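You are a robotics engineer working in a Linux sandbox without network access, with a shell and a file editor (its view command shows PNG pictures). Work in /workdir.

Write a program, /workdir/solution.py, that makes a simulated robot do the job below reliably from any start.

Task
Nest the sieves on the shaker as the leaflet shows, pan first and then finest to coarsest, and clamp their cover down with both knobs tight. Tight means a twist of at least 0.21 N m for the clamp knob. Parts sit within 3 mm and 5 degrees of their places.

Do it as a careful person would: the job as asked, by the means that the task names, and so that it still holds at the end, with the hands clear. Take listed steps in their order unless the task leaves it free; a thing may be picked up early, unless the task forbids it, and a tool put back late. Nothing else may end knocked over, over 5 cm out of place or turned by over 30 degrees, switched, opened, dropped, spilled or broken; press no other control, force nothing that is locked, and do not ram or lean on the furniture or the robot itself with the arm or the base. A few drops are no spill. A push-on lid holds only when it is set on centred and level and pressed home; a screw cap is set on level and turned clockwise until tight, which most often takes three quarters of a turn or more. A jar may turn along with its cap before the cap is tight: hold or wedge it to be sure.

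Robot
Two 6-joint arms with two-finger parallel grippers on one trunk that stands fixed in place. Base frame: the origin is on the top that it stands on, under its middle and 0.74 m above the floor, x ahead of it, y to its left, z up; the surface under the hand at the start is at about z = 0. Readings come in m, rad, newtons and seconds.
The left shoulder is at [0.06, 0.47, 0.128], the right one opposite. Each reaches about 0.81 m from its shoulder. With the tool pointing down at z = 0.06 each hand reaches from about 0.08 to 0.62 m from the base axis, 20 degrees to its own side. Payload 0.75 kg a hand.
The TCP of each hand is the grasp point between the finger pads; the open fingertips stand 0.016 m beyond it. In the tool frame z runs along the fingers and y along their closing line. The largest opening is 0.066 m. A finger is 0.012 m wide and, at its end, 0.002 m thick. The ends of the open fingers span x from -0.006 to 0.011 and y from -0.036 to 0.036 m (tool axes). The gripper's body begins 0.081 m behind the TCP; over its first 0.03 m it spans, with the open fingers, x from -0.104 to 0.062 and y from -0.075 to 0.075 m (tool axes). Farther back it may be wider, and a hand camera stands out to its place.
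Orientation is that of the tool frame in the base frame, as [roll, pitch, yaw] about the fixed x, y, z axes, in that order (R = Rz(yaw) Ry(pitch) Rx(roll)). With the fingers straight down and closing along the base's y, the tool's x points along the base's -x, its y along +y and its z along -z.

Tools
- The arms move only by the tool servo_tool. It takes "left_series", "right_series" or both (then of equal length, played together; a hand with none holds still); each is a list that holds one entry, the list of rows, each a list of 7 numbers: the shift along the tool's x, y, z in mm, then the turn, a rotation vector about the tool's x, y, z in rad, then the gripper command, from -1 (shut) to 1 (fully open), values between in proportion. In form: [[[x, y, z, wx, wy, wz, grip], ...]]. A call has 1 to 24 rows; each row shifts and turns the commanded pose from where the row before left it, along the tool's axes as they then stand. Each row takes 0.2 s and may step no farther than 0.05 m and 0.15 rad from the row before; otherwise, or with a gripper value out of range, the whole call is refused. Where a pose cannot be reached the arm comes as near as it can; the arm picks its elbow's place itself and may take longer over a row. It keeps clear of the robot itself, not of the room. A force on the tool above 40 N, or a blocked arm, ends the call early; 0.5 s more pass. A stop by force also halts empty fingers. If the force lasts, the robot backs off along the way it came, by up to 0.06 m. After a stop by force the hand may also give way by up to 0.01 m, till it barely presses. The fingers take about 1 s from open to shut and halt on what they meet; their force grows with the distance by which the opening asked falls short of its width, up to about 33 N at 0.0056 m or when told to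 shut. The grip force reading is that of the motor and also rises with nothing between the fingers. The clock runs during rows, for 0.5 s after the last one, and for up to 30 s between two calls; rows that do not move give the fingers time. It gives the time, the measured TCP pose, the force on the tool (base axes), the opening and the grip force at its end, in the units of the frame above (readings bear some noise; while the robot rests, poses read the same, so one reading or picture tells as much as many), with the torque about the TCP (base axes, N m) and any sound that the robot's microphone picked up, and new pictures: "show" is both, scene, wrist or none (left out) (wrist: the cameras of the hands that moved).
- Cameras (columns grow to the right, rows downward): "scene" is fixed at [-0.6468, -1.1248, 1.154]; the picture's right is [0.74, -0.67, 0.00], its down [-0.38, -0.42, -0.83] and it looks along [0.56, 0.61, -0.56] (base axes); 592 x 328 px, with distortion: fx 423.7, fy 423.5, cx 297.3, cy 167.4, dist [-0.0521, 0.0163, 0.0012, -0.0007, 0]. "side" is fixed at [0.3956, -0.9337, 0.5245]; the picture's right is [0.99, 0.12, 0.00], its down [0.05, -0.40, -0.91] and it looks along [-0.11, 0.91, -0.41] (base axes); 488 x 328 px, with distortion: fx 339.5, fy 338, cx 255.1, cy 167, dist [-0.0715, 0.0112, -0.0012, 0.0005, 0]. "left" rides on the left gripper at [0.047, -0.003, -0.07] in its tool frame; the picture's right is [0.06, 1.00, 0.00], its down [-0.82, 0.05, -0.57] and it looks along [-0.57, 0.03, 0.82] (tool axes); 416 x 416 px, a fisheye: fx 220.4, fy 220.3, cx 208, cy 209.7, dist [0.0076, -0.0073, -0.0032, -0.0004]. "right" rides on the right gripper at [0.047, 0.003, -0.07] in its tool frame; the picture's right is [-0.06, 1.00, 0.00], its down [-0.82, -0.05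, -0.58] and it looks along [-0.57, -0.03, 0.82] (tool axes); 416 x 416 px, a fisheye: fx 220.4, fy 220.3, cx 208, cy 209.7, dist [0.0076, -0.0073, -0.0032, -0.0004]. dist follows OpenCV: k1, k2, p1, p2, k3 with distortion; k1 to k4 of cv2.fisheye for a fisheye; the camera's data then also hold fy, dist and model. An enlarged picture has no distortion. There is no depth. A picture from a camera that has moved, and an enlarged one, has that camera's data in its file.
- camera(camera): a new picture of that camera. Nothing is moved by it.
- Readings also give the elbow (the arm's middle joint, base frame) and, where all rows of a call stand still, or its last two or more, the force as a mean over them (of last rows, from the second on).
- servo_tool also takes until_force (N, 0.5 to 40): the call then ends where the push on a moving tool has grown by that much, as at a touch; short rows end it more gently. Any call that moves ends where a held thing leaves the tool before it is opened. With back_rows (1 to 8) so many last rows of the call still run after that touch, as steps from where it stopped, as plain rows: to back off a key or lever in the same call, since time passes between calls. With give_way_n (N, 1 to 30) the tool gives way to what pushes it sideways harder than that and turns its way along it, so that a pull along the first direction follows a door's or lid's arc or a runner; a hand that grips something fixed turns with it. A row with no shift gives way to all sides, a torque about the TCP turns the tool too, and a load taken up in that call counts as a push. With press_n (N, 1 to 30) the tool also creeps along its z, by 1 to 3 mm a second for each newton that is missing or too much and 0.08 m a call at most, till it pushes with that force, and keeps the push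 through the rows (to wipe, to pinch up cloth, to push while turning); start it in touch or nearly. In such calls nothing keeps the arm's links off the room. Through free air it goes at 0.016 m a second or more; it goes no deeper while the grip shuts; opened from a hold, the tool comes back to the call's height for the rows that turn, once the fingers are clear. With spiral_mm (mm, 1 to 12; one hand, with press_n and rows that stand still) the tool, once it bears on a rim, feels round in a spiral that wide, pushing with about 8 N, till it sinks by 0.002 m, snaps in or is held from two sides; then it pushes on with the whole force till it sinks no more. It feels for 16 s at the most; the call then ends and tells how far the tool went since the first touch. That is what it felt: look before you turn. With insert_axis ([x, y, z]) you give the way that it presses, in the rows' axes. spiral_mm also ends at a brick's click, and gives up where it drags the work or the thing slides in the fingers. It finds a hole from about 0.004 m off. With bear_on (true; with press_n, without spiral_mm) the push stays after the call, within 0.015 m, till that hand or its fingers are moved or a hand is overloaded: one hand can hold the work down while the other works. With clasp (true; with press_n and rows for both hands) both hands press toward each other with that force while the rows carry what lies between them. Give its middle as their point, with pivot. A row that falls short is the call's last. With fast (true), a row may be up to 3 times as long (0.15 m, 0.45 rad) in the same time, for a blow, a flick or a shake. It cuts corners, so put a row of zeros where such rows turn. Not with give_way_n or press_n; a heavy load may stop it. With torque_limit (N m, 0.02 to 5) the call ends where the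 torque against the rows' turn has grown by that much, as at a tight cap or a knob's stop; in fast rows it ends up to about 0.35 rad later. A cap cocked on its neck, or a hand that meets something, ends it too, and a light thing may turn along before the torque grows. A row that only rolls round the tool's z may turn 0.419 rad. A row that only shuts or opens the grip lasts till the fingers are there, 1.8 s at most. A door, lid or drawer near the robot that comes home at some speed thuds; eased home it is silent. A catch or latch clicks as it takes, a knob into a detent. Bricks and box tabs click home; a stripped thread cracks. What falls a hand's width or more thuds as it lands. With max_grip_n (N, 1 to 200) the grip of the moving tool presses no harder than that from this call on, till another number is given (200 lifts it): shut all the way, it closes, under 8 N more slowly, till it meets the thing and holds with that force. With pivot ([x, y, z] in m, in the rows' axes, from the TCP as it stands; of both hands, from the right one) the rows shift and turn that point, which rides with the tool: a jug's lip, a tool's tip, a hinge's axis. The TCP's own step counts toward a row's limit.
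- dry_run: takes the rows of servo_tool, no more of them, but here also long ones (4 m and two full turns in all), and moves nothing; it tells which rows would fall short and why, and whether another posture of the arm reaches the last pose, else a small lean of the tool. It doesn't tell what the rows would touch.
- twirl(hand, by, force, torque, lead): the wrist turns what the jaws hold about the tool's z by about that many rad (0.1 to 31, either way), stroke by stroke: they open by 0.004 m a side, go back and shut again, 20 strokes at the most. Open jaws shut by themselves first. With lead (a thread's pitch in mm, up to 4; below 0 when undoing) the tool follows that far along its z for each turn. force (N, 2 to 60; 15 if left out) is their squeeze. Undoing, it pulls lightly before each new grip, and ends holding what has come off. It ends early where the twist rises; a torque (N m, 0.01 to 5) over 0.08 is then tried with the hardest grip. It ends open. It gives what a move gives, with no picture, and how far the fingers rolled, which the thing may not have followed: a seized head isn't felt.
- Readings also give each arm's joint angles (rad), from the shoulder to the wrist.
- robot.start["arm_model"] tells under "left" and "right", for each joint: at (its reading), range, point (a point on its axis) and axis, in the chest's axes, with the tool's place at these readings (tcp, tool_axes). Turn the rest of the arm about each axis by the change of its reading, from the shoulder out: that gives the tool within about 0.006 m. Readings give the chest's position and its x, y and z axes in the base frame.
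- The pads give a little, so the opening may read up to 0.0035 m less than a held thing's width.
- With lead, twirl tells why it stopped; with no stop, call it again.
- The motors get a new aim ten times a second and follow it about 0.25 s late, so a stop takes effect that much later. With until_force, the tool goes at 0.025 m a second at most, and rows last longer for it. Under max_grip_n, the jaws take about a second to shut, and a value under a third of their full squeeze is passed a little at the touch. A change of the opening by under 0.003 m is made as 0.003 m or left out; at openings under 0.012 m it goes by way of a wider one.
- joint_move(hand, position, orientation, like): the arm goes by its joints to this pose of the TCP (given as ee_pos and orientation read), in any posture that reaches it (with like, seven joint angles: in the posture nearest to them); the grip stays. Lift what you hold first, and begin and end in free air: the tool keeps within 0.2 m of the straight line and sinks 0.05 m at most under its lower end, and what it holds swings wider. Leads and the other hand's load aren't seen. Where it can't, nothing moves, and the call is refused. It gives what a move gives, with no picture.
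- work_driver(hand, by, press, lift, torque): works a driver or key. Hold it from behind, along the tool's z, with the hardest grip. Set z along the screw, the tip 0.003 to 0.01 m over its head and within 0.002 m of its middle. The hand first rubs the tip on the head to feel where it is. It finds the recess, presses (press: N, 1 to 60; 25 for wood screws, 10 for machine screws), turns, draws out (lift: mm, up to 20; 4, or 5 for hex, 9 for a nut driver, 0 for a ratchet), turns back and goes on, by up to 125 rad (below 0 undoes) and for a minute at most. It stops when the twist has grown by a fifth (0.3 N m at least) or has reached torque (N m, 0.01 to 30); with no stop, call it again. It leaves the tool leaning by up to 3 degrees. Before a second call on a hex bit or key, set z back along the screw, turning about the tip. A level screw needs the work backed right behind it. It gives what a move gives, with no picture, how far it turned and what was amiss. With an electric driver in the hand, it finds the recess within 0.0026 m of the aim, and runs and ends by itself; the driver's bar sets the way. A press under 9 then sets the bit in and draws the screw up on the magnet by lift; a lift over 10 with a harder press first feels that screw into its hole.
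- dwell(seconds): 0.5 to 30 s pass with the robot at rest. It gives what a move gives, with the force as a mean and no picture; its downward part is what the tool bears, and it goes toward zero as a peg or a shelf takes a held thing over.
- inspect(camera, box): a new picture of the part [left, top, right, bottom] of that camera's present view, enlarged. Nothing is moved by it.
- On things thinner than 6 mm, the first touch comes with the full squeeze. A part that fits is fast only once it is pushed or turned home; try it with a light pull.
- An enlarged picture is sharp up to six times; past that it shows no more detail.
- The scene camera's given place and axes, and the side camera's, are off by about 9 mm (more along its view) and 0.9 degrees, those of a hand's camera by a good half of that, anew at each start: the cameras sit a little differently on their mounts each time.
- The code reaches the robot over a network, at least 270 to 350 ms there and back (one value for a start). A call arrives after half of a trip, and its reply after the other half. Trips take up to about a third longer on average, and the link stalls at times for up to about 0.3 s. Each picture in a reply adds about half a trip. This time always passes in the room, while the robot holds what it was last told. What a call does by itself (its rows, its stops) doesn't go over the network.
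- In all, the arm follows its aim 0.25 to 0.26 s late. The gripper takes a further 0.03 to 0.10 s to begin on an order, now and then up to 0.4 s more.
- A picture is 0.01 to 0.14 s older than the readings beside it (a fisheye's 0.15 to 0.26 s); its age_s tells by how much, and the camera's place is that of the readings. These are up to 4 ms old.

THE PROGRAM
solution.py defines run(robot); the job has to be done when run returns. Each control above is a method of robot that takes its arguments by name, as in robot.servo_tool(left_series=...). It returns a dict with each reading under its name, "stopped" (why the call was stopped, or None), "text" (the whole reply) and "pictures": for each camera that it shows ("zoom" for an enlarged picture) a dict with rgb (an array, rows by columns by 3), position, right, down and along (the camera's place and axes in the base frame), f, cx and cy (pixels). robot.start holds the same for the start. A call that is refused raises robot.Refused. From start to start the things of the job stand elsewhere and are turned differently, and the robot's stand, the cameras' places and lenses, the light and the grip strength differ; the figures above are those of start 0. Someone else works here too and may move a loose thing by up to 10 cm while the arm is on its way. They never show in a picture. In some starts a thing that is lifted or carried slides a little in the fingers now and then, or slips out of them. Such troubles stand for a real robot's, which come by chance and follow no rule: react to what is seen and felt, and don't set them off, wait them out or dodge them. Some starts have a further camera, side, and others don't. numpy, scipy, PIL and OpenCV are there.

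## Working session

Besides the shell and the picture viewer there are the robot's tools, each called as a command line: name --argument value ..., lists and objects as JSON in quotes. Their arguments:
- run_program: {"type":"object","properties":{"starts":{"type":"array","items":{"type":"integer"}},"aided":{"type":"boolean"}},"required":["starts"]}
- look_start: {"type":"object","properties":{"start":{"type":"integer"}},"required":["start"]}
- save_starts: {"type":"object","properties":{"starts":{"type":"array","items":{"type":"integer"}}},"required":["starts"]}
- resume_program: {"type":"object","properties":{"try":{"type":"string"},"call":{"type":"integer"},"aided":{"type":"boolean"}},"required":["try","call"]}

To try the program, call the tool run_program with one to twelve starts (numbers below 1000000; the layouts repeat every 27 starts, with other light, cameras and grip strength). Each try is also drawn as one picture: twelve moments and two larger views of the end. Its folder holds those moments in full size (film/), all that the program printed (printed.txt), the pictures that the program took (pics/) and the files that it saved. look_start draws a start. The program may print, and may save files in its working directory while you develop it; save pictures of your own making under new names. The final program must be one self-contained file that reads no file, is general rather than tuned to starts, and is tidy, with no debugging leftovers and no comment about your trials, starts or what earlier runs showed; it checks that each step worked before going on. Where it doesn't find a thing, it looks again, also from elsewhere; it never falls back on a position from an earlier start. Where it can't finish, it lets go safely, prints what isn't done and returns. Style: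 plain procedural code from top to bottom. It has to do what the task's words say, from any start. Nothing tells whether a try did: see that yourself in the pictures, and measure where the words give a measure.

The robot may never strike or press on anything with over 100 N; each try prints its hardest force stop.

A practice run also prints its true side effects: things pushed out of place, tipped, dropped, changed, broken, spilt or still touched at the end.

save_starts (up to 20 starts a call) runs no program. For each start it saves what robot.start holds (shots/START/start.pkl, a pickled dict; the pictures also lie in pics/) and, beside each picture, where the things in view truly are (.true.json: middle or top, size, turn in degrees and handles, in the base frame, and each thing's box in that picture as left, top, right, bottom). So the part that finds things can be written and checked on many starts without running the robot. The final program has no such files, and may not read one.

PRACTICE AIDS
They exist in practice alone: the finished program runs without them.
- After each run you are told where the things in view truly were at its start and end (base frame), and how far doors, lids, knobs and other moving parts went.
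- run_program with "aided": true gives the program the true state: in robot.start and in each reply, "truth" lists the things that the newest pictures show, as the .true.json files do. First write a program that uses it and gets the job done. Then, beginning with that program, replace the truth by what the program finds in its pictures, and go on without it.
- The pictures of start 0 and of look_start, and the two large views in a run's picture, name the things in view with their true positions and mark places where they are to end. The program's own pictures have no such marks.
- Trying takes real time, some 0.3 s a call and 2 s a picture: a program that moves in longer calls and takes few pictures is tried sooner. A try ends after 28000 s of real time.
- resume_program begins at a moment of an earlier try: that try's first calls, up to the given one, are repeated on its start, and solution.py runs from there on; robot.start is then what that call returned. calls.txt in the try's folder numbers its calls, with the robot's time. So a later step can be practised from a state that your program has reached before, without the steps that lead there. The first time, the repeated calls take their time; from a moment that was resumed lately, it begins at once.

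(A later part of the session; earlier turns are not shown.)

```bash
cd /workdir; cat src/a_kin.py src/b_pic.py src/c_find.py
```

```text
"""Nest the sieves on the shaker, put on cover and clamp bar, and tighten both knobs."""
from types import SimpleNamespace

import cv2
import numpy as np
from scipy.optimize import least_squares
from scipy.sparse.csgraph import dijkstra
from scipy.spatial.transform import Rotation

# ---------------------------------------------------------------- geometry

UP = np.array([0.0, 0.0, 1.0])
HANDS = ("right", "left")
SIDE = {"right": -1, "left": 1}
SHOULDER = {h: np.array([0.06, 0.47 * SIDE[h], 0.128]) for h in HANDS}
# The pose of each arm's root as the readings have it.
AS_READ = {h: (SHOULDER[h], np.eye(3)) for h in HANDS}
UPPER_ARM, FOREARM, HAND, BEND = 0.30585, 0.3, 0.1997, 0.19596
# The useful range of the right arm's joints; the left arm's is its mirror image.
Q_MIN = np.array([-1.3, -0.85, 0.48, -2.92, 0.28, -2.92])
Q_MAX = np.array([1.338, 1.205, 2.9, 2.92, 2.17, 2.92])


class Trouble(Exception):
    """A step that could not be done."""


def rot(v):
    return cv2.Rodrigues(np.asarray(v, float))[0]


def rotvec(R):
    return Rotation.from_matrix(R).as_rotvec()


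def rz(a):
    R = np.zeros(np.shape(a) + (3, 3))
    R[..., 0, 0] = R[..., 1, 1] = np.cos(a)
    R[..., 1, 0], R[..., 0, 1], R[..., 2, 2] = np.sin(a), -np.sin(a), 1
    return R


def ry(a):
    return rz(a)[..., [1, 2, 0], :][..., [1, 2, 0]]


def unit(v):
    return v / (np.linalg.norm(v, axis=-1, keepdims=True) + 1e-12)


def wrap(a):
    return (a + np.pi) % (2 * np.pi) - np.pi


def heading(v):
    return np.arctan2(v[..., 1], v[..., 0])


def leaning(yaw, tilt):
    """Tool axes with the fingers down, swung forward by tilt along yaw; they close level."""
    return rz(yaw) @ ry(np.pi - tilt)


def chain(root, q):
    """Elbow, wrist and tool axes of the arm with this root at these joint angles (one set or many)."""
    q = np.moveaxis(q, -1, 0)
    waist = root[1] @ rz(q[0])
    elbow, fore = root[0] + (waist @ ry(q[1] + BEND))[..., 2] * UPPER_ARM, waist @ ry(q[1] + q[2])
    return elbow, elbow + fore[..., 2] * FOREARM, fore @ rz(q[3]) @ ry(q[4]) @ rz(q[5])


def forward(root, q):
    _, wrist, R = chain(root, q)
    return wrist + R[..., 2] * HAND, R


def inverse(root, p, R):
    w = (p - R[..., 2] * HAND - root[0]) @ root[1]
    c = np.clip(((w * w).sum(-1) - UPPER_ARM ** 2 - FOREARM ** 2) / (2 * UPPER_ARM * FOREARM), -1, 1)
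    bend, waist = np.arccos(c), heading(w)
    lift = (np.arctan2(np.hypot(w[..., 0], w[..., 1]), w[..., 2])
            - np.arctan2(FOREARM * np.sin(bend), UPPER_ARM + FOREARM * c))
    M = np.swapaxes(root[1] @ rz(waist) @ ry(lift + bend), -1, -2) @ R
    return np.stack([waist, lift - BEND, bend + BEND, heading(M[..., 2]), np.arccos(np.clip(M[..., 2, 2], -1, 1)),
                     np.arctan2(M[..., 2, 1], -M[..., 2, 0])], -1)


def mirrored(hand, q):
    return q * [-SIDE[hand], 1, 1, -SIDE[hand], 1, -SIDE[hand]]


def slack(hand, q):
    """How far the nearest joint is from the end of its useful range."""
    q = mirrored(hand, q)
    return np.minimum(q - Q_MIN, Q_MAX - q).min(-1)


# ---------------------------------------------------------------- pictures

# Direction of each colour in the plane (red - green, blue - green), and the least saturation that counts.
HUE = {"blue": (-0.32, 0.95, 0.24), "green": (-0.92, -0.39, 0.04), "yellow": (0.2, -0.98, 0.12),
       "orange": (0.8, -0.6, 0.04), "red": (1.0, -0.03, 0.05), "bar": (-0.32, 0.95, 0.4)}


def camera_axes(picture):
    U, _, V = np.linalg.svd(np.array([picture["right"], picture["down"], picture["along"]]).T)
    return U @ V


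def read_pose(reply, hand):
    turn = Rotation.from_euler("xyz", reply[hand + "_orientation"])
    return np.array(reply[hand + "_ee_pos"]), turn.as_matrix()


def camera_mount(start, hand):
    """The given place and axes of a hand's camera in its tool frame."""
    p, R = read_pose(start, hand)
    picture = start["pictures"][hand]
    return R.T @ (picture["position"] - p), R.T @ camera_axes(picture)


def make_view(hand, mount, picture):
    """A picture together with the joint readings at which it was taken."""
    R = camera_axes(picture) @ mount[1].T
    return dict(picture, hand=hand, mount=mount, wide=picture.get("model") == "fisheye",
                q=inverse(AS_READ[hand], picture["position"] - R @ mount[0], R))


# The likely errors of an arm: six joint offsets, shift and turn of its camera, shift and lean of its root.
ERROR_SPREAD = np.array([0.05] * 6 + [0.006] * 3 + [0.009] * 3 + [0.002] * 3 + [0.0035] * 2)
ERRORS = len(ERROR_SPREAD)


def true_root(hand, errors):
    return SHOULDER[hand] + errors[12:15], rot([*errors[15:], 0])


def eye(view, errors):
    """True place and axes of a view's camera."""
    p, R = forward(true_root(view["hand"], errors), view["q"] + errors[:6])
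    return p + R @ (view["mount"][0] + errors[6:9]), R @ rot(errors[9:12]) @ view["mount"][1]


def lens(view, c):
    """Pixels of points given in the camera's axes."""
    if view["wide"]:
        r = np.hypot(c[..., 0], c[..., 1]) + 1e-12
        a = np.arctan2(r, c[..., 2])
        xy = c[..., :2] * (a * np.polyval([*view["dist"][::-1], 1], np.minimum(a * a, 1.7)) / r)[..., None]
    else:
        xy = c[..., :2] / np.maximum(c[..., 2:], 1e-3)
    return xy * [view["f"], view.get("fy", view["f"])] + [view["cx"], view["cy"]]


def sample(image, pixels):
    """Image values at pixels given as an array of rows by columns by 2; zero outside."""
    return cv2.remap(image, np.clip(pixels, -9, 9999).astype(np.float32), None, cv2.INTER_LINEAR)


def table_tint(views):
    """The colour of the table top, which fills most of these views."""
    rgb = np.concatenate([v["rgb"][30:160:3, 90:330:3].reshape(-1, 3) for v in views]).astype(np.float32) + 1
    rgb = rgb[rgb.mean(1) > 0.7 * np.median(rgb.mean(1))]
    return np.median(rgb / rgb.mean(1, keepdims=True), 0)


def develop(view, tint):
    """Add brightness and two colour channels, and a mask of what the dark robot does not cover."""
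    rgb = cv2.GaussianBlur(view["rgb"].astype(np.float32), (0, 0), 0.6) / tint
    grey = rgb.mean(2)
    level = np.percentile(grey, 75)
    scale = 0.7 * cv2.GaussianBlur(grey, (0, 0), 25) + 0.4 * level + 3
    view["F"] = np.dstack([grey, rgb[..., 0] - rgb[..., 1], rgb[..., 2] - rgb[..., 1]]) / scale[..., None]
    dark = (cv2.GaussianBlur(rgb, (0, 0), 1).max(2) < 0.45 * level) & (np.ptp(rgb, axis=2) < 0.2 * level)
    dark = cv2.morphologyEx(dark.astype(np.uint8), cv2.MORPH_OPEN, np.ones((5, 5), np.uint8))
    labels = cv2.connectedComponents(dark)[1]
    border = np.concatenate([labels[0], labels[-1], labels[:, 0], labels[:, -1]])
    robot = np.isin(labels, border[border > 0]).astype(np.uint8)
    robot[[0, -1]] = robot[:, [0, -1]] = 1
    view["open"] = 1 - cv2.dilate(robot, np.ones((7, 7), np.uint8)).astype(np.float32)
    return view


# ---------------------------------------------------------------- finding things

SIEVES = ("blue", "green", "yellow", "orange", "red")
CELL = 0.003
GRID = np.stack(np.meshgrid(np.arange(-0.12, 0.78, CELL), np.arange(-0.63, 0.69, CELL), [0.0], indexing="ij"),
                -1)[:, :, 0].astype(np.float32)
KERNEL_X, KERNEL_Y = np.mgrid[-40:41, -40:41] * CELL
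KERNEL_R = np.hypot(KERNEL_X, KERNEL_Y)


def overhead(view, errors, z):
    """A view mapped onto the level plane at height z, and how well it shows each cell."""
    place, axes = eye(view, errors)
    ray = GRID + (z * UP - place).astype(np.float32)
    pixels = lens(view, ray @ axes.astype(np.float32))
    far = np.linalg.norm(ray, axis=2)
    good = np.clip((0.75 - far) / 0.15, 0, 1) * np.clip((-ray[..., 2] / far - 0.3) / 0.15, 0, 1)
    return sample(view["F"], pixels), sample(view["open"], pixels) * good


def hue_match(F, name):
    a, b, floor = HUE[name]
    toward, aside = F[..., 1] * a + F[..., 2] * b, np.abs(F[..., 1] * b - F[..., 2] * a)
    return np.clip(((toward - (2.6 if name in ("orange", "red") else 1) * aside) / (F[..., 0] + 0.2) - floor) / 0.15, 0, 1)


def edge_directions(F):
    """Edge directions as unit vectors of the doubled angle, shortened where the edge is faint."""
    gx, gy = cv2.Sobel(F, -1, 0, 1) / 8, cv2.Sobel(F, -1, 1, 0) / 8
    return np.dstack([(gx * gx - gy * gy).sum(2), 2 * (gx * gy).sum(2)]) / ((gx * gx + gy * gy).sum(2) + 4e-4)[..., None]


def blend(layers, channel):
    total = sum(np.atleast_3d(channel(F)) * weight[..., None] for F, weight in layers)
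    return np.squeeze(total / (sum(weight for _, weight in layers) + 0.2)[..., None]).astype(np.float32)


def mean_over(image, region, weights=1.0):
    return cv2.filter2D(image, -1, (region * weights / region.sum()).astype(np.float32), borderType=cv2.BORDER_CONSTANT)


def band(inner, outer):
    return (KERNEL_R >= inner) & (KERNEL_R < outer)


def circle_match(layers, radius):
    directions, a = blend(layers, edge_directions), 2 * np.arctan2(KERNEL_Y, KERNEL_X)
    ring = band(radius - 0.004, radius + 0.004)
    return mean_over(directions[..., 0], ring, np.cos(a)) + mean_over(directions[..., 1], ring, np.sin(a))


def darkness(F):
    return np.clip((0.5 - F[..., 0] - np.hypot(F[..., 1], F[..., 2]) / 2) / 0.2, 0, 1)


def chart(layers, kind):
    """For each cell, how much the layers look as if a thing of this kind stood there."""
    if kind in SIEVES:
        image = blend(layers, lambda F: hue_match(F, kind))
        halves = [mean_over(image, band(0.042, 0.056) & half) for half in
                  (KERNEL_X > 0, KERNEL_X < 0, KERNEL_Y > 0, KERNEL_Y < 0)]
        return (np.mean(halves, 0) + np.min(halves, 0)) / 2 - mean_over(image, band(0, 0.03) | band(0.068, 0.078))
    if kind == "bar":
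        image, best = blend(layers, lambda F: hue_match(F, kind)), 0
        for a in np.arange(0, np.pi, np.pi / 16):
            along = np.abs(KERNEL_X * np.cos(a) + KERNEL_Y * np.sin(a))
            across = np.abs(KERNEL_Y * np.cos(a) - KERNEL_X * np.sin(a))
            inside = (along < 0.096) & (across < 0.018)
            around = (along < 0.118) & (across < 0.04) & ~inside
            best = np.maximum(best, mean_over(image, inside | around, np.where(inside, 2.7, -1.3)))
        return best
    if kind == "knob":
        image = blend(layers, darkness)
        return mean_over(image, band(0, 0.015)) - mean_over(image, band(0.023, 0.035))
    if kind == "shaker":
        return circle_match(layers, 0.0505)
    knob = np.clip(mean_over(blend(layers, darkness), band(0, 0.01)) / 0.4, 0, 1)
    return circle_match(layers, 0.0495) * (knob if kind == "cover" else 1 - knob)


CHART_HEIGHT = {"bar": 0.008, "cover": 0.008, "knob": 0.014, "pan": 0.029, "shaker": 0.071}


def peaks(score, count, apart=0.02):
    """The highest cells of a chart, best first, with their values."""
    found, score = [], score.copy()
    for _ in range(count):
        cell = np.unravel_index(score.argmax(), score.shape)
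        found.append((GRID[cell].astype(float), score[cell]))
        score[np.linalg.norm(GRID - GRID[cell], axis=2) < apart] = -1
    return found


def rough_errors(views):
    """First estimate of both arms' errors, from the middles of the coloured things in single views."""
    names, marks = SIEVES + ("bar",), []
    for view in views:
        layers = [overhead(view, np.zeros(ERRORS), 0.018)]
        place, axes = eye(view, np.zeros(ERRORS))
        for k, name in enumerate(names):
            spot, value = peaks(chart(layers, name), 1)[0]
            if value > (0.5 if name == "bar" else 0.12):
                marks.append((view, k, spot, lens(view, (spot + 0.018 * UP - place) @ axes)))
    spots = [np.median([m[2][:2] for m in marks if m[1] == k] or [(0, 0)], 0) for k in range(len(names))]

    def misfit(x):
        errors, middles = x[:2 * ERRORS].reshape(2, -1), x[2 * ERRORS:].reshape(-1, 2)
        out = list(errors / ERROR_SPREAD * 0.5)
        for view, k, _, pixel in marks:
            place, axes = eye(view, errors[HANDS.index(view["hand"])])
            point = np.append(middles[k], 0.008 if names[k] == "bar" else 0.018)
            out.append((lens(view, (point - place) @ axes) - pixel) / 3)
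        return np.concatenate(out)

    x = np.concatenate([np.zeros(2 * ERRORS), *spots])
    for loss in ("soft_l1", "cauchy"):
        x = least_squares(misfit, x, loss=loss, x_scale=0.02, max_nfev=25).x
    return dict(zip(HANDS, x[:2 * ERRORS].reshape(2, -1)))
```

```bash
cd /workdir; cat src/d_fit.py src/e_room.py
```

```text
# ---------------------------------------------------------------- fitting edges

PLAIN, COLOUR, DARK = 0, 1, 2
# Circular edges in mm: radius, height, what marks the edge, the way to the marked side (outward, upward),
# and the range in which it shows, as the cosine between the outward direction and the way to the camera.
CIRCLES = {
    "sieve": [(51.0, 30.0, PLAIN, (1, 0), -1, 0.03), (47.1, 26.6, COLOUR, (0, -1), -1, -0.08),
              (47.0, 29.0, PLAIN, (1, 0), 0.1, 1), (50.3, 26.7, COLOUR, (0, -1), 0.2, 1),
              (50.3, 11.9, COLOUR, (0, 1), 0.2, 1), (46.7, 11.5, COLOUR, (0, 1), -0.85, -0.15),
              (50.4, 7.0, PLAIN, (1, 0), 0.2, 1)],
    "pan": [(50.9, 30.1, PLAIN, (1, 0), -1, 0.03), (47.7, 30.3, PLAIN, (1, 0), 0.1, 1),
            (46.8, 29.2, PLAIN, (1, 0), -1, -0.1), (50.8, 8.1, PLAIN, (1, 0), 0.1, 1)],
    "cover": [(51.0, 8.8, PLAIN, (1, 0), -1, 0), (50.9, 5.1, PLAIN, (1, 0), 0.05, 1),
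              (8.9, 9.4, DARK, (-1, 0), 0.1, 1), (8.8, 25.8, DARK, (-1, 0), -1, -0.05)],
    "knob": [(14.2, 8.0, DARK, (-1, 0), 0, 1), (14.3, 19.4, DARK, (-1, 0), -1, 0)],
    "near knob": [(14.6, 7.7, DARK, (-1, 0), 0.2, 1), (12.9, 21.0, DARK, (-1, 0), -1, -0.2),
                  (4.2, 21.0, DARK, (-1, 0), -1, 1), (8.3, 0.0, PLAIN, (1, 0), 0.5, 1)],
    "shaker": [(54.0, 73.0, PLAIN, (1, 0), -1, 0), (47.0, 73.0, PLAIN, (1, 0), -1, 1),
               (54.0, 65.0, PLAIN, (1, 0), 0.2, 1)],
    "bar": [],
}
ROD_APART, ROD_RADIUS, ROD_TOP = 0.08, 0.004, 0.2415
# Half length, half width, bottom and top.
SLABS = {"bar": (0.0957, 0.018, 0.0, 0.012), "shaker": (0.062, 0.094, 0.055, 0.065)}


def kind_of(name):
    return "sieve" if name in SIEVES else name.split()[0]


def lean(thing):
    return np.linalg.norm(thing["R"][:2, 2])


def outline(name, camera):
    """Edge points of a thing that show from a camera place, all in the thing's own axes.

    Each row holds the point, the edge's direction, the way to the marked side and the mark."""
    kind, rows = kind_of(name), []

    def add(points, tangents, toward, mark):
        edge = np.hstack([points, np.broadcast_to(tangents, points.shape), np.broadcast_to(toward, points.shape),
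                          np.full((len(points), 1), mark)])
        if kind == "bar":
            swept = np.cumsum(np.linalg.norm(np.diff(unit(points - camera), axis=0), axis=1))
            edge = edge[np.unique(swept // 0.02, return_index=True)[1]]
        rows.append(edge)

    def circle(radius, middle, mark, toward, low, high):
        a = np.linspace(0, 2 * np.pi, 60 if radius > 0.02 else 30, endpoint=False)
        out = np.stack([np.cos(a), np.sin(a), 0 * a], 1)
        ray = camera - middle - out * radius
        facing = (unit(ray) * out).sum(1)
        shown = (facing >= low) & (facing <= high)
        if kind == "sieve" and high < 0:
            at_rim = out * radius + ray * (0.03 - middle[2]) / ray[:, 2:].clip(1e-4)
            shown &= np.hypot(at_rim[:, 0], at_rim[:, 1]) < 0.0468
        out = out[shown]
        add(middle + out * radius, np.cross(UP, out), out * toward[0] + UP * toward[1], mark)

    for radius, z, *rest in CIRCLES["near knob" if kind == "knob" and np.linalg.norm(camera) < 0.125 else kind]:
        circle(radius / 1000, UP * z / 1000, *rest)
    if kind in SLABS:
        *half, bottom, top = SLABS[kind]
        for axis, sign in ((0, 1), (0, -1), (1, 1), (1, -1)):
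            out, length = np.eye(3)[axis] * sign, half[1 - axis]
            count = int(length * (600 if kind == "bar" else 200)) + 5
            edge = out * half[axis] + np.outer(np.linspace(-0.9, 0.9, count) * length, np.cross(UP, out))
            near = camera @ out > half[axis]
            add(edge + UP * top, np.cross(UP, out), -out, PLAIN if near or kind == "shaker" else COLOUR)
            if near and kind == "bar":
                add(edge + UP * bottom, np.cross(UP, out), UP, COLOUR)
                for side in np.outer((1, -1), np.cross(UP, out)):
                    if camera @ side < length:
                        corner = out * half[axis] + side * length
                        add(corner + np.outer(np.linspace(0.002, top - 0.002, 8), UP), UP, -side, COLOUR)
    if kind == "bar":
        for x, radius in ((-ROD_APART, 0.0047), (0, 0.0113), (ROD_APART, 0.0047)):
            circle(radius, np.array([x, 0, 0.012]), PLAIN, (1, 0), -1, 1)
    if kind == "shaker":
        for y in (-ROD_APART, ROD_APART):
            foot = np.array([0, y, 0])
            for side in np.outer((1, -1), unit(np.cross(UP, camera - foot))):
                add(foot + side * ROD_RADIUS + np.outer(np.linspace(0.08, ROD_TOP - 0.006, 20), UP), UP, side, PLAIN)
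    return np.vstack(rows)


def measure(view, place, axes, thing, window):
    """Compare a thing's outline with the edges within about window pixels of it in a view.

    Gives the outline's points, each one's pixel motion per metre, how far off the edge lies,
    how clear that edge is, and whether the point is in sight."""
    rows = outline(thing["name"], thing["R"].T @ (place - thing["p"]))
    points, to_camera = rows[:, :3] @ thing["R"].T + thing["p"], thing["R"].T @ axes
    c = (points - place) @ axes
    pixels = lens(view, c)
    motion = np.stack([(lens(view, c + step) - pixels) / 1e-5 for step in np.eye(3) * 1e-5], 2)
    tangent = unit((motion @ (rows[:, 3:6] @ to_camera)[..., None])[..., 0])
    normal = tangent[:, ::-1] * [-1, 1]
    slope = (normal[:, None] @ motion)[:, 0]
    sign = np.where((slope * (rows[:, 6:9] @ to_camera)).sum(1) < 0, -1, 1)[:, None]
    normal, slope = normal * sign, slope * sign @ axes.T
    steps = np.arange(-np.ceil(2 * window) - 1, np.ceil(2 * window) + 1.1, 0.5)
    line = pixels[:, None] + normal[:, None] * steps[:, None]
    F = sum(sample(view["F"], line + tangent[:, None] * k) for k in (-1.2, 0, 1.2)) / 3
    change, mark = F[:, 2:] - F[:, :-2], rows[:, 9:]
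    a, b, _ = HUE.get(thing["name"], (0, 0, 0))
    strength = np.where(mark == PLAIN, np.linalg.norm(change, axis=2),
                        np.where(mark == DARK, -change[..., 0], 1.5 * change[..., 1:] @ [a, b])).clip(0)
    before, at, after, steps = strength[:, :-2], strength[:, 1:-1], strength[:, 2:], steps[2:-2]
    merit = ((at >= before) & (at > after)) * np.sqrt(at) * np.exp(-0.5 * (steps / window) ** 2)
    best = np.arange(len(rows)), merit.argmax(1)
    before, at, after = before[best], at[best], after[best]
    off = steps[best[1]] + 0.25 * np.clip((before - after) / np.minimum(before - 2 * at + after, -1e-9), -1, 1)
    in_sight = (sample(view["open"], pixels[None])[0] > 0.99) & (c[:, 2] > 0.01)
    return points, slope, off, at ** 2 / (at ** 2 + 0.03 ** 2) * (merit[best] > 0) * in_sight, in_sight


def shows(view, place, axes, thing):
    c = (thing["p"] + 0.02 * UP - place) @ axes
    far = np.linalg.norm(c)
    return c[2] > 0 and far < 0.6 and np.abs(lens(view, c) - view["cx"]).max() < view["cx"] + view["f"] * 0.12 / far


def window_for(view, window):
    return window if view["wide"] else max(window * view["f"] / 315, 1.2)


def weigh(view, off, clear, window):
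    return clear / (1 + (off / window) ** 2) ** 2 * 0.3 * min(1, 600 / view["f"])


# How far a pose may be off its guess: each column is a likely shift and turn.
ON_TABLE = np.diag([0.02, 0.02, 1e-6, 1e-6, 1e-6, 0.3])


def calibrate(views, things, errors, windows):
    """Fit both arms' errors, and the places of things standing on the table, to the edges in the views."""
    spread = np.concatenate([ERROR_SPREAD, ERROR_SPREAD, np.tile(np.diag(ON_TABLE), len(things))])
    for window in windows:
        H = np.diag(spread ** -2.0)
        g = -H @ np.concatenate([*(errors[h] for h in HANDS), np.zeros(6 * len(things))])
        for view in views:
            x, first, wide = errors[view["hand"]], ERRORS * HANDS.index(view["hand"]), window_for(view, window)
            place, axes = eye(view, x)
            moved = [eye(view, x + step) for step in np.eye(ERRORS) * 1e-6]
            effect = np.array([[*(p - place), *rotvec(A @ axes.T)] for p, A in moved]).T / 1e-6
            for k, thing in enumerate(things):
                if shows(view, place, axes, thing):
                    points, slope, off, clear, _ = measure(view, place, axes, thing, wide)
                    J, own = np.zeros((len(off), len(g))), 2 * ERRORS + 6 * k
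                    J[:, first:first + ERRORS] = -np.hstack([slope, np.cross(points - place, slope)]) @ effect
                    J[:, own:own + 6] = np.hstack([slope, np.cross(points - thing["p"], slope)])
                    weighted = J.T * weigh(view, off, clear, wide)
                    H, g = H + weighted @ J, g + weighted @ off
        step = np.linalg.solve(H, g)
        for hand, change in zip(HANDS, step[:2 * ERRORS].reshape(2, -1)):
            errors[hand] = errors[hand] + change
        for thing, move in zip(things, step[2 * ERRORS:].reshape(-1, 6)):
            thing.update(p=thing["p"] + move[:3], R=rot(move[3:]) @ thing["R"])


def fit(views, errors, guess, windows, spread=ON_TABLE):
    """Fit one thing's pose to the views. spread tells how far shift and turn may be off the guess.

    The result also tells how many outline points were in sight and which share of them lay on an edge."""
    thing, moved, prior = dict(guess), np.zeros(6), np.linalg.inv(spread @ spread.T)
    eyes = [(view, *eye(view, errors[view["hand"]])) for view in views]
    for window in windows:
        H, g, hits, count = prior, -prior @ moved, 0, 0
        for view, place, axes in eyes:
            if shows(view, place, axes, thing):
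                wide = window_for(view, window)
                points, slope, off, clear, in_sight = measure(view, place, axes, thing, wide)
                J = np.hstack([slope, np.cross(points - thing["p"], slope)])
                weighted = J.T * weigh(view, off, clear, wide)
                H, g = H + weighted @ J, g + weighted @ off
                hits, count = hits + clear @ np.exp(-0.5 * (off / (0.7 * wide)) ** 2), count + in_sight.sum()
        step = np.linalg.solve(H, g)
        moved += step
        thing.update(p=thing["p"] + step[:3], R=rot(step[3:]) @ thing["R"], match=hits / (count + 5), count=count)
    return thing


def refit(views, errors, guess, spread, starts=18):
    """The best of several fits that begin at the guess and round it."""
    steps = np.random.default_rng(0).normal(size=(starts, 6)) @ spread.T * (np.arange(starts) > 0)[:, None]
    tries = [fit(views[:1], errors, dict(guess, p=guess["p"] + step[:3], R=rot(step[3:]) @ guess["R"]),
                 [14, 9, 6, 4, 3, 2][k % 3:], spread) for k, step in enumerate(steps)]
    tries = sorted(tries, key=lambda t: -t["match"])[:5 if len(views) > 1 else 1]
    finals = [fit(views, errors, thing, [5, 4] * (k % 2) + [3, 2, 2, 1.7], spread) for k, thing in enumerate(tries)]
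    return max(finals, key=lambda t: t["match"])


def hidden_by(view, errors, thing):
    """A copy of a view in which the part that a thing covers does not count."""
    place, axes = eye(view, errors[view["hand"]])
    points = outline(thing["name"], thing["R"].T @ (place - thing["p"]))[:, :3]
    points = np.vstack([points, points * [0.92, 0.92, 0]]) @ thing["R"].T + thing["p"]
    hull = cv2.convexHull(lens(view, (points - place) @ axes).clip(-2000, 2000).astype(np.int32))
    return dict(view, open=cv2.erode(cv2.fillConvexPoly(view["open"].copy(), hull, 0), np.ones((7, 7), np.uint8)))


def unmasked(view):
    """A copy of a view in which dark things that touch the fingers count."""
    return dict(view, open=np.pad(np.ones_like(view["open"][4:-4, 4:-4]), 4))


def search(views, errors, name, free):
    """The best match for a thing on the table, among the cells marked free."""
    kind = name if name in SIEVES else kind_of(name)
    layers = [overhead(view, errors[view["hand"]], CHART_HEIGHT.get(kind, 0.019)) for view in views]
    found = []
    for spot, value in peaks(chart(layers, kind) * free, 3):
        turns = {"bar": np.arange(0, np.pi, 0.1), "shaker": np.arange(-0.7, 0.71, 0.05)}.get(kind, [0])
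        tries = [fit(views, errors, dict(name=name, p=spot, R=rz(a)), [2.5]) for a in turns]
        thing = fit(views, errors, max(tries, key=lambda t: t["match"]), [3, 2.5, 2, 1.5, 1.2, 1.2])
        found.append(dict(thing, likeness=value))
    return max(found, key=lambda t: t["match"] * max(t["likeness"], 0) ** 0.5)


def uncovered(things):
    """The cells of the table that none of these things stands on."""
    free = np.ones(GRID.shape[:2], bool)
    for thing in things:
        local = np.abs((GRID - thing["p"]) @ thing["R"])
        if thing["name"] in SLABS:
            half = (0.1, 0.022) if thing["name"] == "bar" else (0.08, 0.11)
            free &= (local[..., :2] > half).any(2)
        else:
            free &= np.hypot(local[..., 0], local[..., 1]) > (0.025 if kind_of(thing["name"]) == "knob" else 0.06)
    return free


# ---------------------------------------------------------------- keeping clear

OPEN = 0.066
PARKED = np.array([0.0, -0.4, 1.75, 0, 1.6, 0])
# Spheres that cover the hand, in mm: x, y, z in the tool frame and radius. A finger's y counts from its pad.
FINGER = np.array([(2, 2, 11, 5.5)] + [(1.5 + side * x, y, z, r) for x, y, z, r in (
    (4.5, 5, 2, 6.5), (7, 8, -9, 9), (10, 11, -24, 12.5), (14, 13, -42, 15), (10, 15, -62, 17)) for side in (1, -1)]) / 1000
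PALM = np.array([(x, y, -85, 18) for x in (-10, 10) for y in (-58, -35, -12, 12, 35, 58)]
                + [(50, 0, -79, 15), (-98, -9, -113, 25), (-98, 9, -113, 25), (-66, 0, -120, 26), (-14, 0, -114, 33),
                   (0, 0, -150, 44), (0, 0, -175, 42), (0, 0, -200, 45)]) / 1000
# Those that cover the forearm: how far from the elbow, how far along the wrist's pitch axis, and radius.
ARM = np.array([(along, 0, 52) for along in (0, 45, 90, 125, 160)]
               + [(along, side, 35) for along in (200, 230, 260) for side in (-27, 27)]) / 1000
# Upright blocks that cover each thing, in mm: x, y, half length, half width, rounding, top.
BLOCKS = {"sieve": [(0, 0, 0, 0, 51, 30)], "pan": [(0, 0, 0, 0, 51, 30)], "knob": [(0, 0, 0, 0, 15, 21)],
          "cover": [(0, 0, 0, 0, 51, 9), (0, 0, 0, 0, 9, 29)], "bar": [(0, 0, 96, 18, 0, 12)],
          "shaker": [(0, 0, 80, 110, 0, 49), (0, 0, 62, 94, 0, 65), (0, 0, 0, 0, 54, 73),
                     (0, 80, 0, 0, 4, 240), (0, -80, 0, 0, 4, 240)]}


def load_spheres(name):
    """Spheres that cover a carried thing, in its own axes."""
    a = np.arange(16) * np.pi / 8
    if name == "bar":
        return np.array([(x, y, 0.006, 0.009) for x in np.linspace(-0.088, 0.088, 12) for y in (-0.01, 0.01)])
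    if kind_of(name) == "knob":
        return np.array([(0, 0, 0.012, 0.015)])
    return np.stack([0.043 * np.cos(a), 0.043 * np.sin(a), 0 * a + 0.009, 0 * a + 0.009], 1)


def body(root, q, opening, load=None):
    """Middles and radii of spheres that cover hand, load and forearm; the fingertips' come first."""
    finger = FINGER + [0, opening / 2, 0, 0]
    spheres = [np.hstack([finger, finger * [1, -1, 1, 1]]).reshape(-1, 4), PALM]
    if load:
        own = load_spheres(load["name"])
        spheres.append(np.hstack([own[:, :3] @ load["R"].T + load["p"], own[:, 3:]]))
    spheres = np.vstack(spheres)
    elbow, wrist, R = chain(root, q)
    middles = (wrist + R[..., 2] * HAND)[..., None, :] + spheres[:, :3] @ np.swapaxes(R, -1, -2)
    axes = np.stack([unit(wrist - elbow), (R @ rz(-q[..., 5]))[..., 1]], -2)
    return np.concatenate([middles, elbow[..., None, :] + ARM[:, :2] @ axes], -2), np.append(spheres[:, 3], ARM[:, 2])


def obstacles(cell, skip=(), floor=0.0):
    """The room and the things in it as blocks: x, y, heading, half length, half width, rounding, top, slant."""
    x, y, _ = cell.things["shaker"]["p"]
    table, post = (0, 0, 0, 2, 2, 0, floor, 0), (0, 0, 0, 0, 0, 0.055, 1, 0)
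    walls = [(x + 0.85, 0, 0, 0.5, 2, 0, 1, 0), (0, y + 1.15, 0, 2, 0.5, 0, 1, 0)]
    mounts = [(*shoulder[:2], 0, 0, 0, 0.102, 0.26, 0) for shoulder in SHOULDER.values()]
    blocks = [table, post, *walls, *mounts, (*cell.leaflet + [0.15, 0.25], 0, 0.15, 0.25, 0, 0.27, 0.72)]
    for name, thing in cell.things.items():
        if name not in skip:
            for dx, dy, length, width, rounding, top in np.array(BLOCKS[kind_of(name)]) / 1000:
                middle = thing["p"] + thing["R"] @ [dx, dy, 0]
                blocks.append((*middle[:2], heading(thing["R"][:, 0]), length, width, rounding, thing["p"][2] + top, 0))
    return np.array(blocks)


def distance(blocks, points):
    """Distance from each point to the nearest block, up to 0.15 m; below zero inside it."""
    px, py, pz = np.ascontiguousarray(points.reshape(-1, 3).T)
    nearest = np.full(len(px), 0.15)
    for x, y, turn, length, width, rounding, top, slant in blocks:
        reach = np.hypot(length, width) + rounding + 0.15 + slant * top
        near = np.flatnonzero((pz - top < nearest) & (np.abs(px - x) < reach) & (np.abs(py - y) < reach))
        dx, dy, above = px[near] - x - slant * pz[near], py[near] - y, pz[near] - top
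        a = (np.abs(dx * np.cos(turn) + dy * np.sin(turn)) - length) / np.hypot(1, slant)
        b = np.abs(dy * np.cos(turn) - dx * np.sin(turn)) - width
        nearest[near] = np.minimum(nearest[near], outside(outside(a, b) - rounding, above))
    return nearest.reshape(points.shape[:-1])


def outside(a, b):
    """The distance from a corner, given the distances from its two faces."""
    return np.where((a > 0) & (b > 0), np.sqrt(a * a + b * b), np.maximum(a, b))


def other(hand):
    return HANDS[1 - HANDS.index(hand)]


def root_of(cell, hand):
    return true_root(hand, cell.errors[hand])


def posture(cell, hand, p, R):
    """The true joint angles that bring the tool to a pose."""
    return inverse(root_of(cell, hand), p, R)


def joints(cell, hand):
    """The true joint angles."""
    return cell.arm[hand].q + cell.errors[hand][:6]


def tool(cell, hand):
    """The true pose of the tool."""
    return forward(root_of(cell, hand), joints(cell, hand))


def clearance(cell, hand, q, opening, load=None, grasping=None):
    """The free gap round the arm at these true joint angles; below zero also where a joint is out of range.

    On its way the arm keeps above the height of the loose things; grasping a thing, its fingertips may go low."""
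    middles, radii = body(root_of(cell, hand), q, opening, load)
    if grasping:
        middles[..., :10, 2] += 0.02
    gaps = distance(obstacles(cell, [grasping], 0 if grasping else 0.03), middles) - radii
    theirs = body(AS_READ[other(hand)], mirrored(other(hand), PARKED), OPEN)[0]
    low, high = theirs.min(0) - 0.08, theirs.max(0) + 0.08
    apart = np.maximum(low - middles, middles - high).max(-1) - radii
    in_range = slack(hand, q - cell.errors[hand][:6]) > min(0.008, slack(hand, cell.arm[hand].q) - 0.005)
    return np.where(in_range, np.minimum(gaps - cell.caution * (radii > 0.03), apart).min(-1), -1)


def between(a, b, step):
    return np.linspace(a, b, int(np.ceil(np.abs(b - a).max() / step)) + 1)


def route(cell, ends, samples, to_joints, gap, toll):
    """The cheapest chain of free straight legs from one end to the other by way of some samples, as joint angles."""
    at_ends = gap(to_joints(ends)) - 0.002
    if at_ends.min() < -0.5:
        raise Trouble("out of reach")

    def spare(states):
        """The gap beyond the one that is needed, which is smaller near a cramped end."""
        away = np.linalg.norm(states[:, None] - ends, axis=2)
        return gap(to_joints(states)) - (at_ends + 0.15 * (away - 0.02).clip(0)).min(1).clip(None, 0.015)

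    nodes = [ends, samples[spare(samples) > 0.01][:250]]
    for end in ends[at_ends < 0.015]:
        near = end + cell.random.normal(size=(400, len(end))) * cell.random.uniform(0.015, 0.06, (400, 1))
        nodes.append(near[spare(near) > 0.004][:40])
    nodes = np.vstack(nodes)
    cost = np.linalg.norm(nodes[:, None] - nodes, axis=2) * (toll(nodes)[:, None] + toll(nodes)) + 0.03
    legs = {}
    for _ in range(1500):
        total, previous = dijkstra(cost, indices=1, return_predecessors=True)
        if not np.isfinite(total[0]):
            break
        order = [0]
        while order[-1] != 1:
            order.append(previous[order[-1]])
        pairs = list(zip(order, order[1:]))
        for i, j in sorted(set(pairs) - set(legs), key=min):
            states = between(nodes[i], nodes[j], 0.006)
            legs[i, j] = to_joints(states)
            if (spare(states) < 0).any() or np.abs(np.diff(legs[i, j], axis=0)).max(initial=0) > 0.15:
                cost[i, j] = cost[j, i] = np.inf
                break
        else:
            return [legs[pair] for pair in pairs]
    raise Trouble("no free path")


JOINT_REACH = np.array([0.5, 0.5, 0.4, 0.2, 0.2, 0.12])


def moving_gap(cell, hand, q):
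    """The free gap round the arm on its way, with its load or with open fingers."""
    arm = cell.arm[hand]
    return clearance(cell, hand, q, arm.width if arm.load else OPEN, arm.load)


def free_route(cell, hand, goal):
    """A path by the joints to these true angles."""
    ends = np.array([joints(cell, hand), goal])
    samples = ends[0] + cell.random.random((900, 1)) * (ends[1] - ends[0])
    samples += cell.random.normal(size=(900, 6)) * [0.3, 0.25, 0.3, 0.4, 0.35, 0.4] + [0, -0.15, 0, 0, 0, 0]
    return route(cell, ends * JOINT_REACH, samples * JOINT_REACH, lambda s: s / JOINT_REACH,
                 lambda q: moving_gap(cell, hand, q), lambda s: np.ones(len(s)))


def level_route(cell, hand, p, R):
    """A low path on which the load stays level, to this tool pose."""
    here, turned = tool(cell, hand)
    change = posture(cell, hand, p, R) - joints(cell, hand)
    turn = change[0] - change[5] + wrap(heading(R[:, 1]) - heading(turned[:, 1]) - change[0] + change[5])
    ends = np.array([[*here, 0], [*p, 0.1 * turn]])
    samples = ends[0] + cell.random.random((1500, 1)) * (ends[1] - ends[0])
    samples += cell.random.normal(size=(1500, 4)) * [0.09, 0.09, 0.06, 0.04]
    return route(cell, ends, samples, lambda s: posture(cell, hand, s[:, :3], rz(s[:, 3] / 0.1 - turn) @ R),
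                 lambda q: moving_gap(cell, hand, q), lambda s: 0.3 + 6 * s[:, 2].clip(0))
```

```bash
cd /workdir; cat src/f_move.py
```

```text
# ---------------------------------------------------------------- moving

def note(cell, reply):
    """Keep the readings of a reply."""
    for hand, arm in cell.arm.items():
        if hand + "_joint angles" in reply:
            arm.q = inverse(AS_READ[hand], *read_pose(reply, hand))
            arm.width = reply[hand + "_gripper_width"]
            arm.force, arm.torque = np.array(reply[hand + "_force"]), np.array(reply[hand + "_wrist_torque"])
    return reply


def friction(q):
    """By how much each joint's aim must lead it: a share for its weight, and one toward the way it moves."""
    weight = 0.021 * np.sin(q[1] + BEND) + 0.01 * np.sin(q[1] + q[2])
    return (np.array([0, -weight, -0.0095, 0, -0.003, 0]),
            np.array([0.004, 0.0065 + 0.28 * abs(weight), 0.0095, 0.004, 0.004, 0.005]))


def shorten(hand, first, aims):
    """Split the steps between aims that would be too long for one row."""
    out = []
    for a, b in zip([first, *aims], aims):
        (p0, R0), (p1, R1) = forward(AS_READ[hand], a), forward(AS_READ[hand], b)
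        count = int(max(np.linalg.norm(p1 - p0) / 0.046, np.linalg.norm(rotvec(R1 @ R0.T)) / 0.138)) + 1
        out.extend(np.linspace(a, b, count + 1)[1:])
    return out


def send(cell, hand, aims, strict=True, **options):
    """Run the arm through these aims, given as joint readings. Tells whether it ran them all.

    A new opening of the fingers gets a row of its own first. If strict, a stop is trouble."""
    arm, rows = cell.arm[hand], []
    aims = [arm.aim] * (arm.opening != arm.sent) + shorten(hand, arm.aim, aims)
    p0, R0 = forward(AS_READ[hand], arm.aim)
    for p, R in zip(*forward(AS_READ[hand], np.array(aims))):
        rows.append([*(R0.T @ (p - p0) * 1000).tolist(), *rotvec(R0.T @ R).tolist(), 2 * arm.opening / OPEN - 1])
        p0, R0 = p, R
    arm.sent = arm.opening
    for first in range(0, len(rows), 24):
        reply = note(cell, cell.robot.servo_tool(**{hand + "_series": [rows[first:first + 24]]}, **options))
        remarks = [key for key in reply if "out of reach" in key or "leant on" in key]
        if any("leant on" in remark for remark in remarks):
            cell.caution = min(cell.caution + 0.005, 0.02)
        if reply["stopped"] or remarks:
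            arm.aim, arm.lost = arm.q, True
            if strict:
                raise Trouble(f"the {hand} arm fell short: {reply['stopped'] or remarks[0]}")
            return False
    arm.aim = aims[-1]
    return True


def jump(cell, hand, q):
    """Go by the joints to these readings, which also makes the aim known again."""
    arm, (p, R) = cell.arm[hand], forward(AS_READ[hand], q)
    arm.side = np.sign(q - arm.q) * (np.abs(q - arm.q) > 0.04)
    orientation = Rotation.from_matrix(R).as_euler("xyz")
    note(cell, cell.robot.joint_move(hand=hand, position=p.tolist(), orientation=orientation.tolist()))
    arm.aim, arm.lost = q, False


def relax(cell, hand):
    """Aim the arm at where it is."""
    jump(cell, hand, cell.arm[hand].q + friction(cell.arm[hand].q)[0])


def follow(cell, hand, legs, step=0.028, trim=0.0, **options):
    """Follow legs of true joint angles in rows of this length, leading each joint by its friction.

    Up to trim of the error that the joints now show is made up for as well."""
    arm, aims = cell.arm[hand], []
    if arm.lost:
        relax(cell, hand)
        trim = 0.0
    last, (lead, band) = arm.q, friction(arm.q)
    bias = (arm.aim - arm.q - lead - band * arm.side).clip(-trim, trim)
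    for leg in legs:
        p, R = forward(AS_READ[hand], leg)
        turned = Rotation.from_matrix(R[1:] @ np.swapaxes(R[:-1], 1, 2)).magnitude() if len(leg) > 1 else []
        rows = np.cumsum([0, *np.maximum(np.linalg.norm(np.diff(p, axis=0), axis=1), np.multiply(turned, 0.28)) / step])
        for at in np.linspace(0, rows[-1], max(int(np.ceil(rows[-1])), 1) + 1)[1:]:
            q = np.array([np.interp(at, rows, column) for column in leg.T]) - cell.errors[hand][:6]
            moves = np.abs(q - last) > 0.002
            arm.side, last = np.where(moves, np.sign(q - last), arm.side), np.where(moves, q, last)
            lead, band = friction(q)
            aims.append(q + lead + band * arm.side + bias)
    return send(cell, hand, aims, **options)


def line(cell, hand, p, R, step=0.015, trim=0.015):
    """Move the tool straight to a pose."""
    p0, R0 = tool(cell, hand)
    share = np.linspace(0, 1, 25)[:, None]
    turns = Rotation.from_rotvec(share * rotvec(R @ R0.T)).as_matrix()
    leg = posture(cell, hand, p0 + share * (p - p0), turns @ R0)
    if slack(hand, leg[-1] - cell.errors[hand][:6]) < -0.008:
        raise Trouble("out of reach")
    follow(cell, hand, [leg], step, trim)


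def rise(cell, hand, height, step=0.008):
    """Move the tool straight up, as far as the arm's reach allows."""
    p, R = tool(cell, hand)
    tops = p + np.linspace(0, height, 11)[:, None] * UP
    within = slack(hand, posture(cell, hand, tops, R) - cell.errors[hand][:6]) > 0
    if within.any():
        line(cell, hand, tops[within][-1], R, step, 0.0)


def settle(cell, hand, p, R, points, within, height=0.002, lean=0.025, tries=6):
    """Work off the last error of the tool's pose, with the small joints where they can do it.

    within bounds the level error of these points of the tool frame, height their mean height and lean the turn."""
    arm, goal = cell.arm[hand], p + points @ R.T

    def miss(q):
        at, turned = forward(root_of(cell, hand), q)
        off = goal - at - points @ turned.T
        return np.concatenate([off[:, :2].ravel() / within / len(off) ** 0.5, [off[:, 2].mean() / height],
                               rotvec(R @ turned.T) / lean])

    def size(error):
        return max(np.linalg.norm(error[:-4]), abs(error[-4]), np.linalg.norm(error[-3:]))

    for _ in range(tries):
        q = joints(cell, hand)
        error = miss(q)
        DEBUG.setdefault("settle", []).append(float(round(size(error), 1)))
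        if size(error) < 1:
            return
        J = np.stack([error - miss(q + step) for step in np.eye(6) * 1e-6], 1) / 1e-6
        for used in ([3, 4, 5], [2, 3, 4, 5], [0, 3, 4, 5], [0, 2, 3, 4, 5], [1, 2, 3, 4, 5], [0, 1, 2, 3, 4, 5]):
            change = np.zeros(6)
            change[used] = np.linalg.solve(J[:, used].T @ J[:, used] + 300 * np.eye(len(used)), J[:, used].T @ error)
            if size(error - J @ change) < 0.8:
                break
        side = np.where(np.abs(change) > 0.001, np.sign(change), arm.side)
        aim = arm.aim + 0.8 * change.clip(-0.03, 0.03) * (side * change > 0) + 0.6 * friction(q)[1] * (side - arm.side)
        arm.side = side
        send(cell, hand, [aim] * 3)


def set_opening(cell, hand, opening):
    arm = cell.arm[hand]
    arm.opening = opening
    send(cell, hand, [arm.aim], strict=False)


def travel(cell, hand, goal):
    """Take the empty hand to these true joint angles. Only one arm is out at a time."""
    park(cell, other(hand))
    arm = cell.arm[hand]
    arm.parked = False
    follow(cell, hand, free_route(cell, hand, goal))


def park(cell, hand):
    arm = cell.arm[hand]
    if not arm.parked:
        follow(cell, hand, free_route(cell, hand, mirrored(hand, PARKED)))
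        arm.parked = True


# ---------------------------------------------------------------- looking

def snapshot(cell, hand):
    """A picture from a hand's camera, once the arm has come to rest."""
    note(cell, cell.robot.dwell(seconds=0.5))
    view = make_view(hand, cell.mount[hand], cell.robot.camera(camera=hand)["pictures"][hand])
    return develop(view, cell.tint[hand]) if hand in cell.tint else view


def close_up(cell, view, point, radius):
    """An enlarged picture of a point that the present wide view shows."""
    place, axes = eye(view, cell.errors[view["hand"]])
    half = int(np.clip(view["f"] * radius / np.linalg.norm(point - place), 35, 150))
    u, v = np.clip(lens(view, (point - place) @ axes), half + 1, len(view["rgb"]) - half - 2).astype(int).tolist()
    picture = cell.robot.inspect(camera=view["hand"], box=[u - half, v - half, u + half, v + half])["pictures"]["zoom"]
    return develop(make_view(view["hand"], view["mount"], picture), cell.tint[view["hand"]])


def viewpoints(cell, hand, point, count, far, low, skip=()):
    """Well spread, free postures from which a hand's camera sees a point: up to that far, from above that angle."""
    (offset, _), random, drawn = cell.mount[hand], cell.random.uniform, 3000
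    toward = leaning(random(-np.pi, np.pi, drawn), np.pi / 2 - random(low, low + 1.1, drawn).clip(None, 1.5))
    places = point - toward[..., 2] * random(far - 0.09, far, (drawn, 1))
    R = toward @ rz(random(-1.2, 1.2, drawn)) @ ry(random(-0.05, 0.25, drawn))
    q = posture(cell, hand, places - R @ offset, R)
    usable = (slack(hand, q) > 0.15) & (q[:, 2] > 0.9)
    q, places = q[usable], places[usable]
    rays = places[:, None] + (point - places)[:, None] * np.linspace(0, 0.85, 20)[:, None]
    usable = (clearance(cell, hand, q, OPEN) > 0.03) & (distance(obstacles(cell, skip), rays).min(1) > 0.003)
    q, marks = q[usable], np.hstack([places, 0.06 * q])[usable]
    chosen = [np.linalg.norm(q - joints(cell, hand), axis=1).argmin()] if len(q) and count else []
    while 0 < len(chosen) < count:
        chosen.append(np.linalg.norm(marks[:, None] - marks[chosen], axis=2).min(1).argmax())
    return q[chosen]


SURVEY = np.array([[-0.29, -0.44, 2.17, 0.57, 1.36, -1.02], [0.55, -0.06, 1.32, -0.28, 2.02, -1.19],
                   [0.68, 0.23, 1.02, 0.26, 1.47, -0.8], [1.19, -0.29, 1.7, -0.13, 1.95, 0.07],
                   [1.0, 0.0, 1.24, 0.35, 1.68, 1.17], [1.01, -0.27, 1.74, 0.27, 1.73, 1.33],
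                   [0.59, -0.26, 1.63, 0.37, 1.88, 0.66], [0.3, 0.21, 0.97, 0.31, 2.08, 0.83]])
KNOBS = ("knob 1", "knob 2")
LOOSE = ("bar",) + SIEVES + ("cover", "pan") + KNOBS
LEAST_LIKENESS = {"bar": 0.45, "sieve": 0.07, "cover": 0.3, "pan": 0.45, "knob": 0.5, "shaker": 0.45}
SEEN = 0.42
NEARLY_THERE = np.diag([0.004, 0.004, 0.001, 0.005, 0.005, 0.03])
UNSURE = np.diag([0.003, 0.003, 0.003, 0.07, 0.07, 0.03])


def convincing(thing):
    return thing["match"] > 0.43 and thing["likeness"] > LEAST_LIKENESS[kind_of(thing["name"])]


def find_leaflet(views, errors, things):
    """The near right corner of the leaflet's foot: the paper is the largest patch that is bluer than the table."""
    blue = blend([overhead(v, errors[v["hand"]], 0.005) for v in views], lambda F: F[..., 2])
    beyond = GRID - things["shaker"]["p"]
    paper = (blue > 0.07) & uncovered(things.values()) & (beyond[..., 0] > 0) & (np.abs(beyond[..., 1] - 0.3) < 0.3)
    paper = cv2.morphologyEx(paper.astype(np.uint8), cv2.MORPH_OPEN, np.ones((5, 5), np.uint8))
    labels = cv2.connectedComponents(paper)[1]
    patch = GRID[labels == np.bincount(labels.ravel(), minlength=2)[1:].argmax() + 1]
    if len(patch) < 500:
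        raise Trouble("the leaflet was not found")
    x = np.percentile(patch[:, 0], 0.5)
    return np.array([x, patch[patch[:, 0] < x + 0.06, 1].min()]) - 0.005


def survey(cell):
    """Look the table over with both hands; find the things and the arms' errors."""
    views = []
    for hand in HANDS:
        taken = []
        for q in SURVEY:
            jump(cell, hand, mirrored(hand, q))
            taken.append(snapshot(cell, hand))
        jump(cell, hand, mirrored(hand, PARKED))
        cell.tint[hand] = table_tint(taken)
        views += [develop(view, cell.tint[hand]) for view in taken]
    cell.errors = rough_errors(views)
    for names, windows in ((LOOSE[:6], [4, 3, 2, 1.5]), (("shaker",) + LOOSE[6:], [2, 1.5, 1.2, 1])):
        for name in names:
            cell.things[name] = search(views, cell.errors, name, uncovered(cell.things.values()))
        calibrate(views, list(cell.things.values()), cell.errors, windows)
    if not convincing(cell.things["shaker"]):
        raise Trouble("the shaker was not found")
    cell.leaflet = find_leaflet(views, cell.errors, cell.things)
    return views


def study_shaker(cell, views):
    """Look closely at the shaker from several sides, to know it and the arms' errors best where it counts."""
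    shaker = cell.things["shaker"]
    for hand in HANDS:
        for q in viewpoints(cell, hand, shaker["p"] + 0.13 * UP, 3, 0.26, 0.1, ["shaker"]):
            travel(cell, hand, q)
            view = snapshot(cell, hand)
            views += [view, close_up(cell, view, shaker["p"] + 0.07 * UP, 0.065)]
    calibrate(views, list(cell.things.values()), cell.errors, [2, 1.5, 1.2, 1, 1, 1])
    for name in LOOSE:
        thing = fit(views, cell.errors, cell.things[name], [1.2])
        log("survey", name, thing["p"][:2], round(thing["likeness"], 2), round(thing["match"], 2))
        if not convincing(thing):
            forget(cell, name)


def forget(cell, name):
    """Note that a thing is no longer where it was thought to be."""
    cell.missing[name] = cell.things.pop(name)


def look_round(cell, name, guess):
    """Measure a thing that is near this pose, from two sides. Gives None if it is not seen there."""
    views = []
    for hand in sorted(HANDS, key=lambda h: cell.arm[h].parked):
        for q in viewpoints(cell, hand, guess["p"] + 0.01 * UP, 2 - len(views), 0.22, 0.5, [name]):
            travel(cell, hand, q)
            views.append(snapshot(cell, hand))
    seen = refit(views, cell.errors, guess, 2.5 * UNSURE, 60) if views else dict(guess, match=0)
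    log("   round", name, ((seen["p"] - guess["p"]) * 1e3).round(1), "lean %.1f" % np.degrees(lean(seen)), round(seen["match"], 2))
    keep(cell, views, [seen])
    return seen if seen["match"] > SEEN else None


def look_on_table(cell, name, spot):
    """Find a thing on the table: first round a spot, then everywhere. Gives None if it is not found."""
    hands, views = sorted(HANDS, key=lambda hand: np.linalg.norm(spot - SHOULDER[hand])), []
    rounds = [(hand, viewpoints(cell, hand, spot + 0.02 * UP, 2, 0.33, 0.7), 0.17) for hand in hands]
    for hand in hands:
        postures = mirrored(hand, SURVEY)
        rounds.append((hand, postures[clearance(cell, hand, postures, OPEN) > 0.02], 1))
    for hand, postures, radius in rounds:
        for q in postures:
            travel(cell, hand, q)
            views.append(snapshot(cell, hand))
        if len(postures):
            free = uncovered(cell.things.values()) & (np.linalg.norm(GRID - spot, axis=2) < radius)
            thing = search(views, cell.errors, name, free)
            log("   look_for", name, thing["p"], round(thing["likeness"], 2), round(thing["match"], 2))
            keep(cell, views[-len(postures):][:2], [thing])
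            if convincing(thing):
                return thing
            if thing["likeness"] > LEAST_LIKENESS[kind_of(name)] and thing["match"] > 0.2:
                thing = look_round(cell, name, thing)
                if thing:
                    return thing
    return None


def find_missing(cell):
    """Look again for each thing whose place is not known, also up on the shaker if it was last there."""
    for name, last in list(cell.missing.items()):
        thing = None
        if np.linalg.norm((last["p"] - cell.things["shaker"]["p"])[:2]) < 0.1 and last["p"][2] > 0.05:
            thing = look_round(cell, name, last)
        thing = thing or look_on_table(cell, name, last["p"] * [1, 1, 0])
        if not thing:
            raise Trouble(f"the {name} was not found")
        cell.things[name] = thing
        del cell.missing[name]
```

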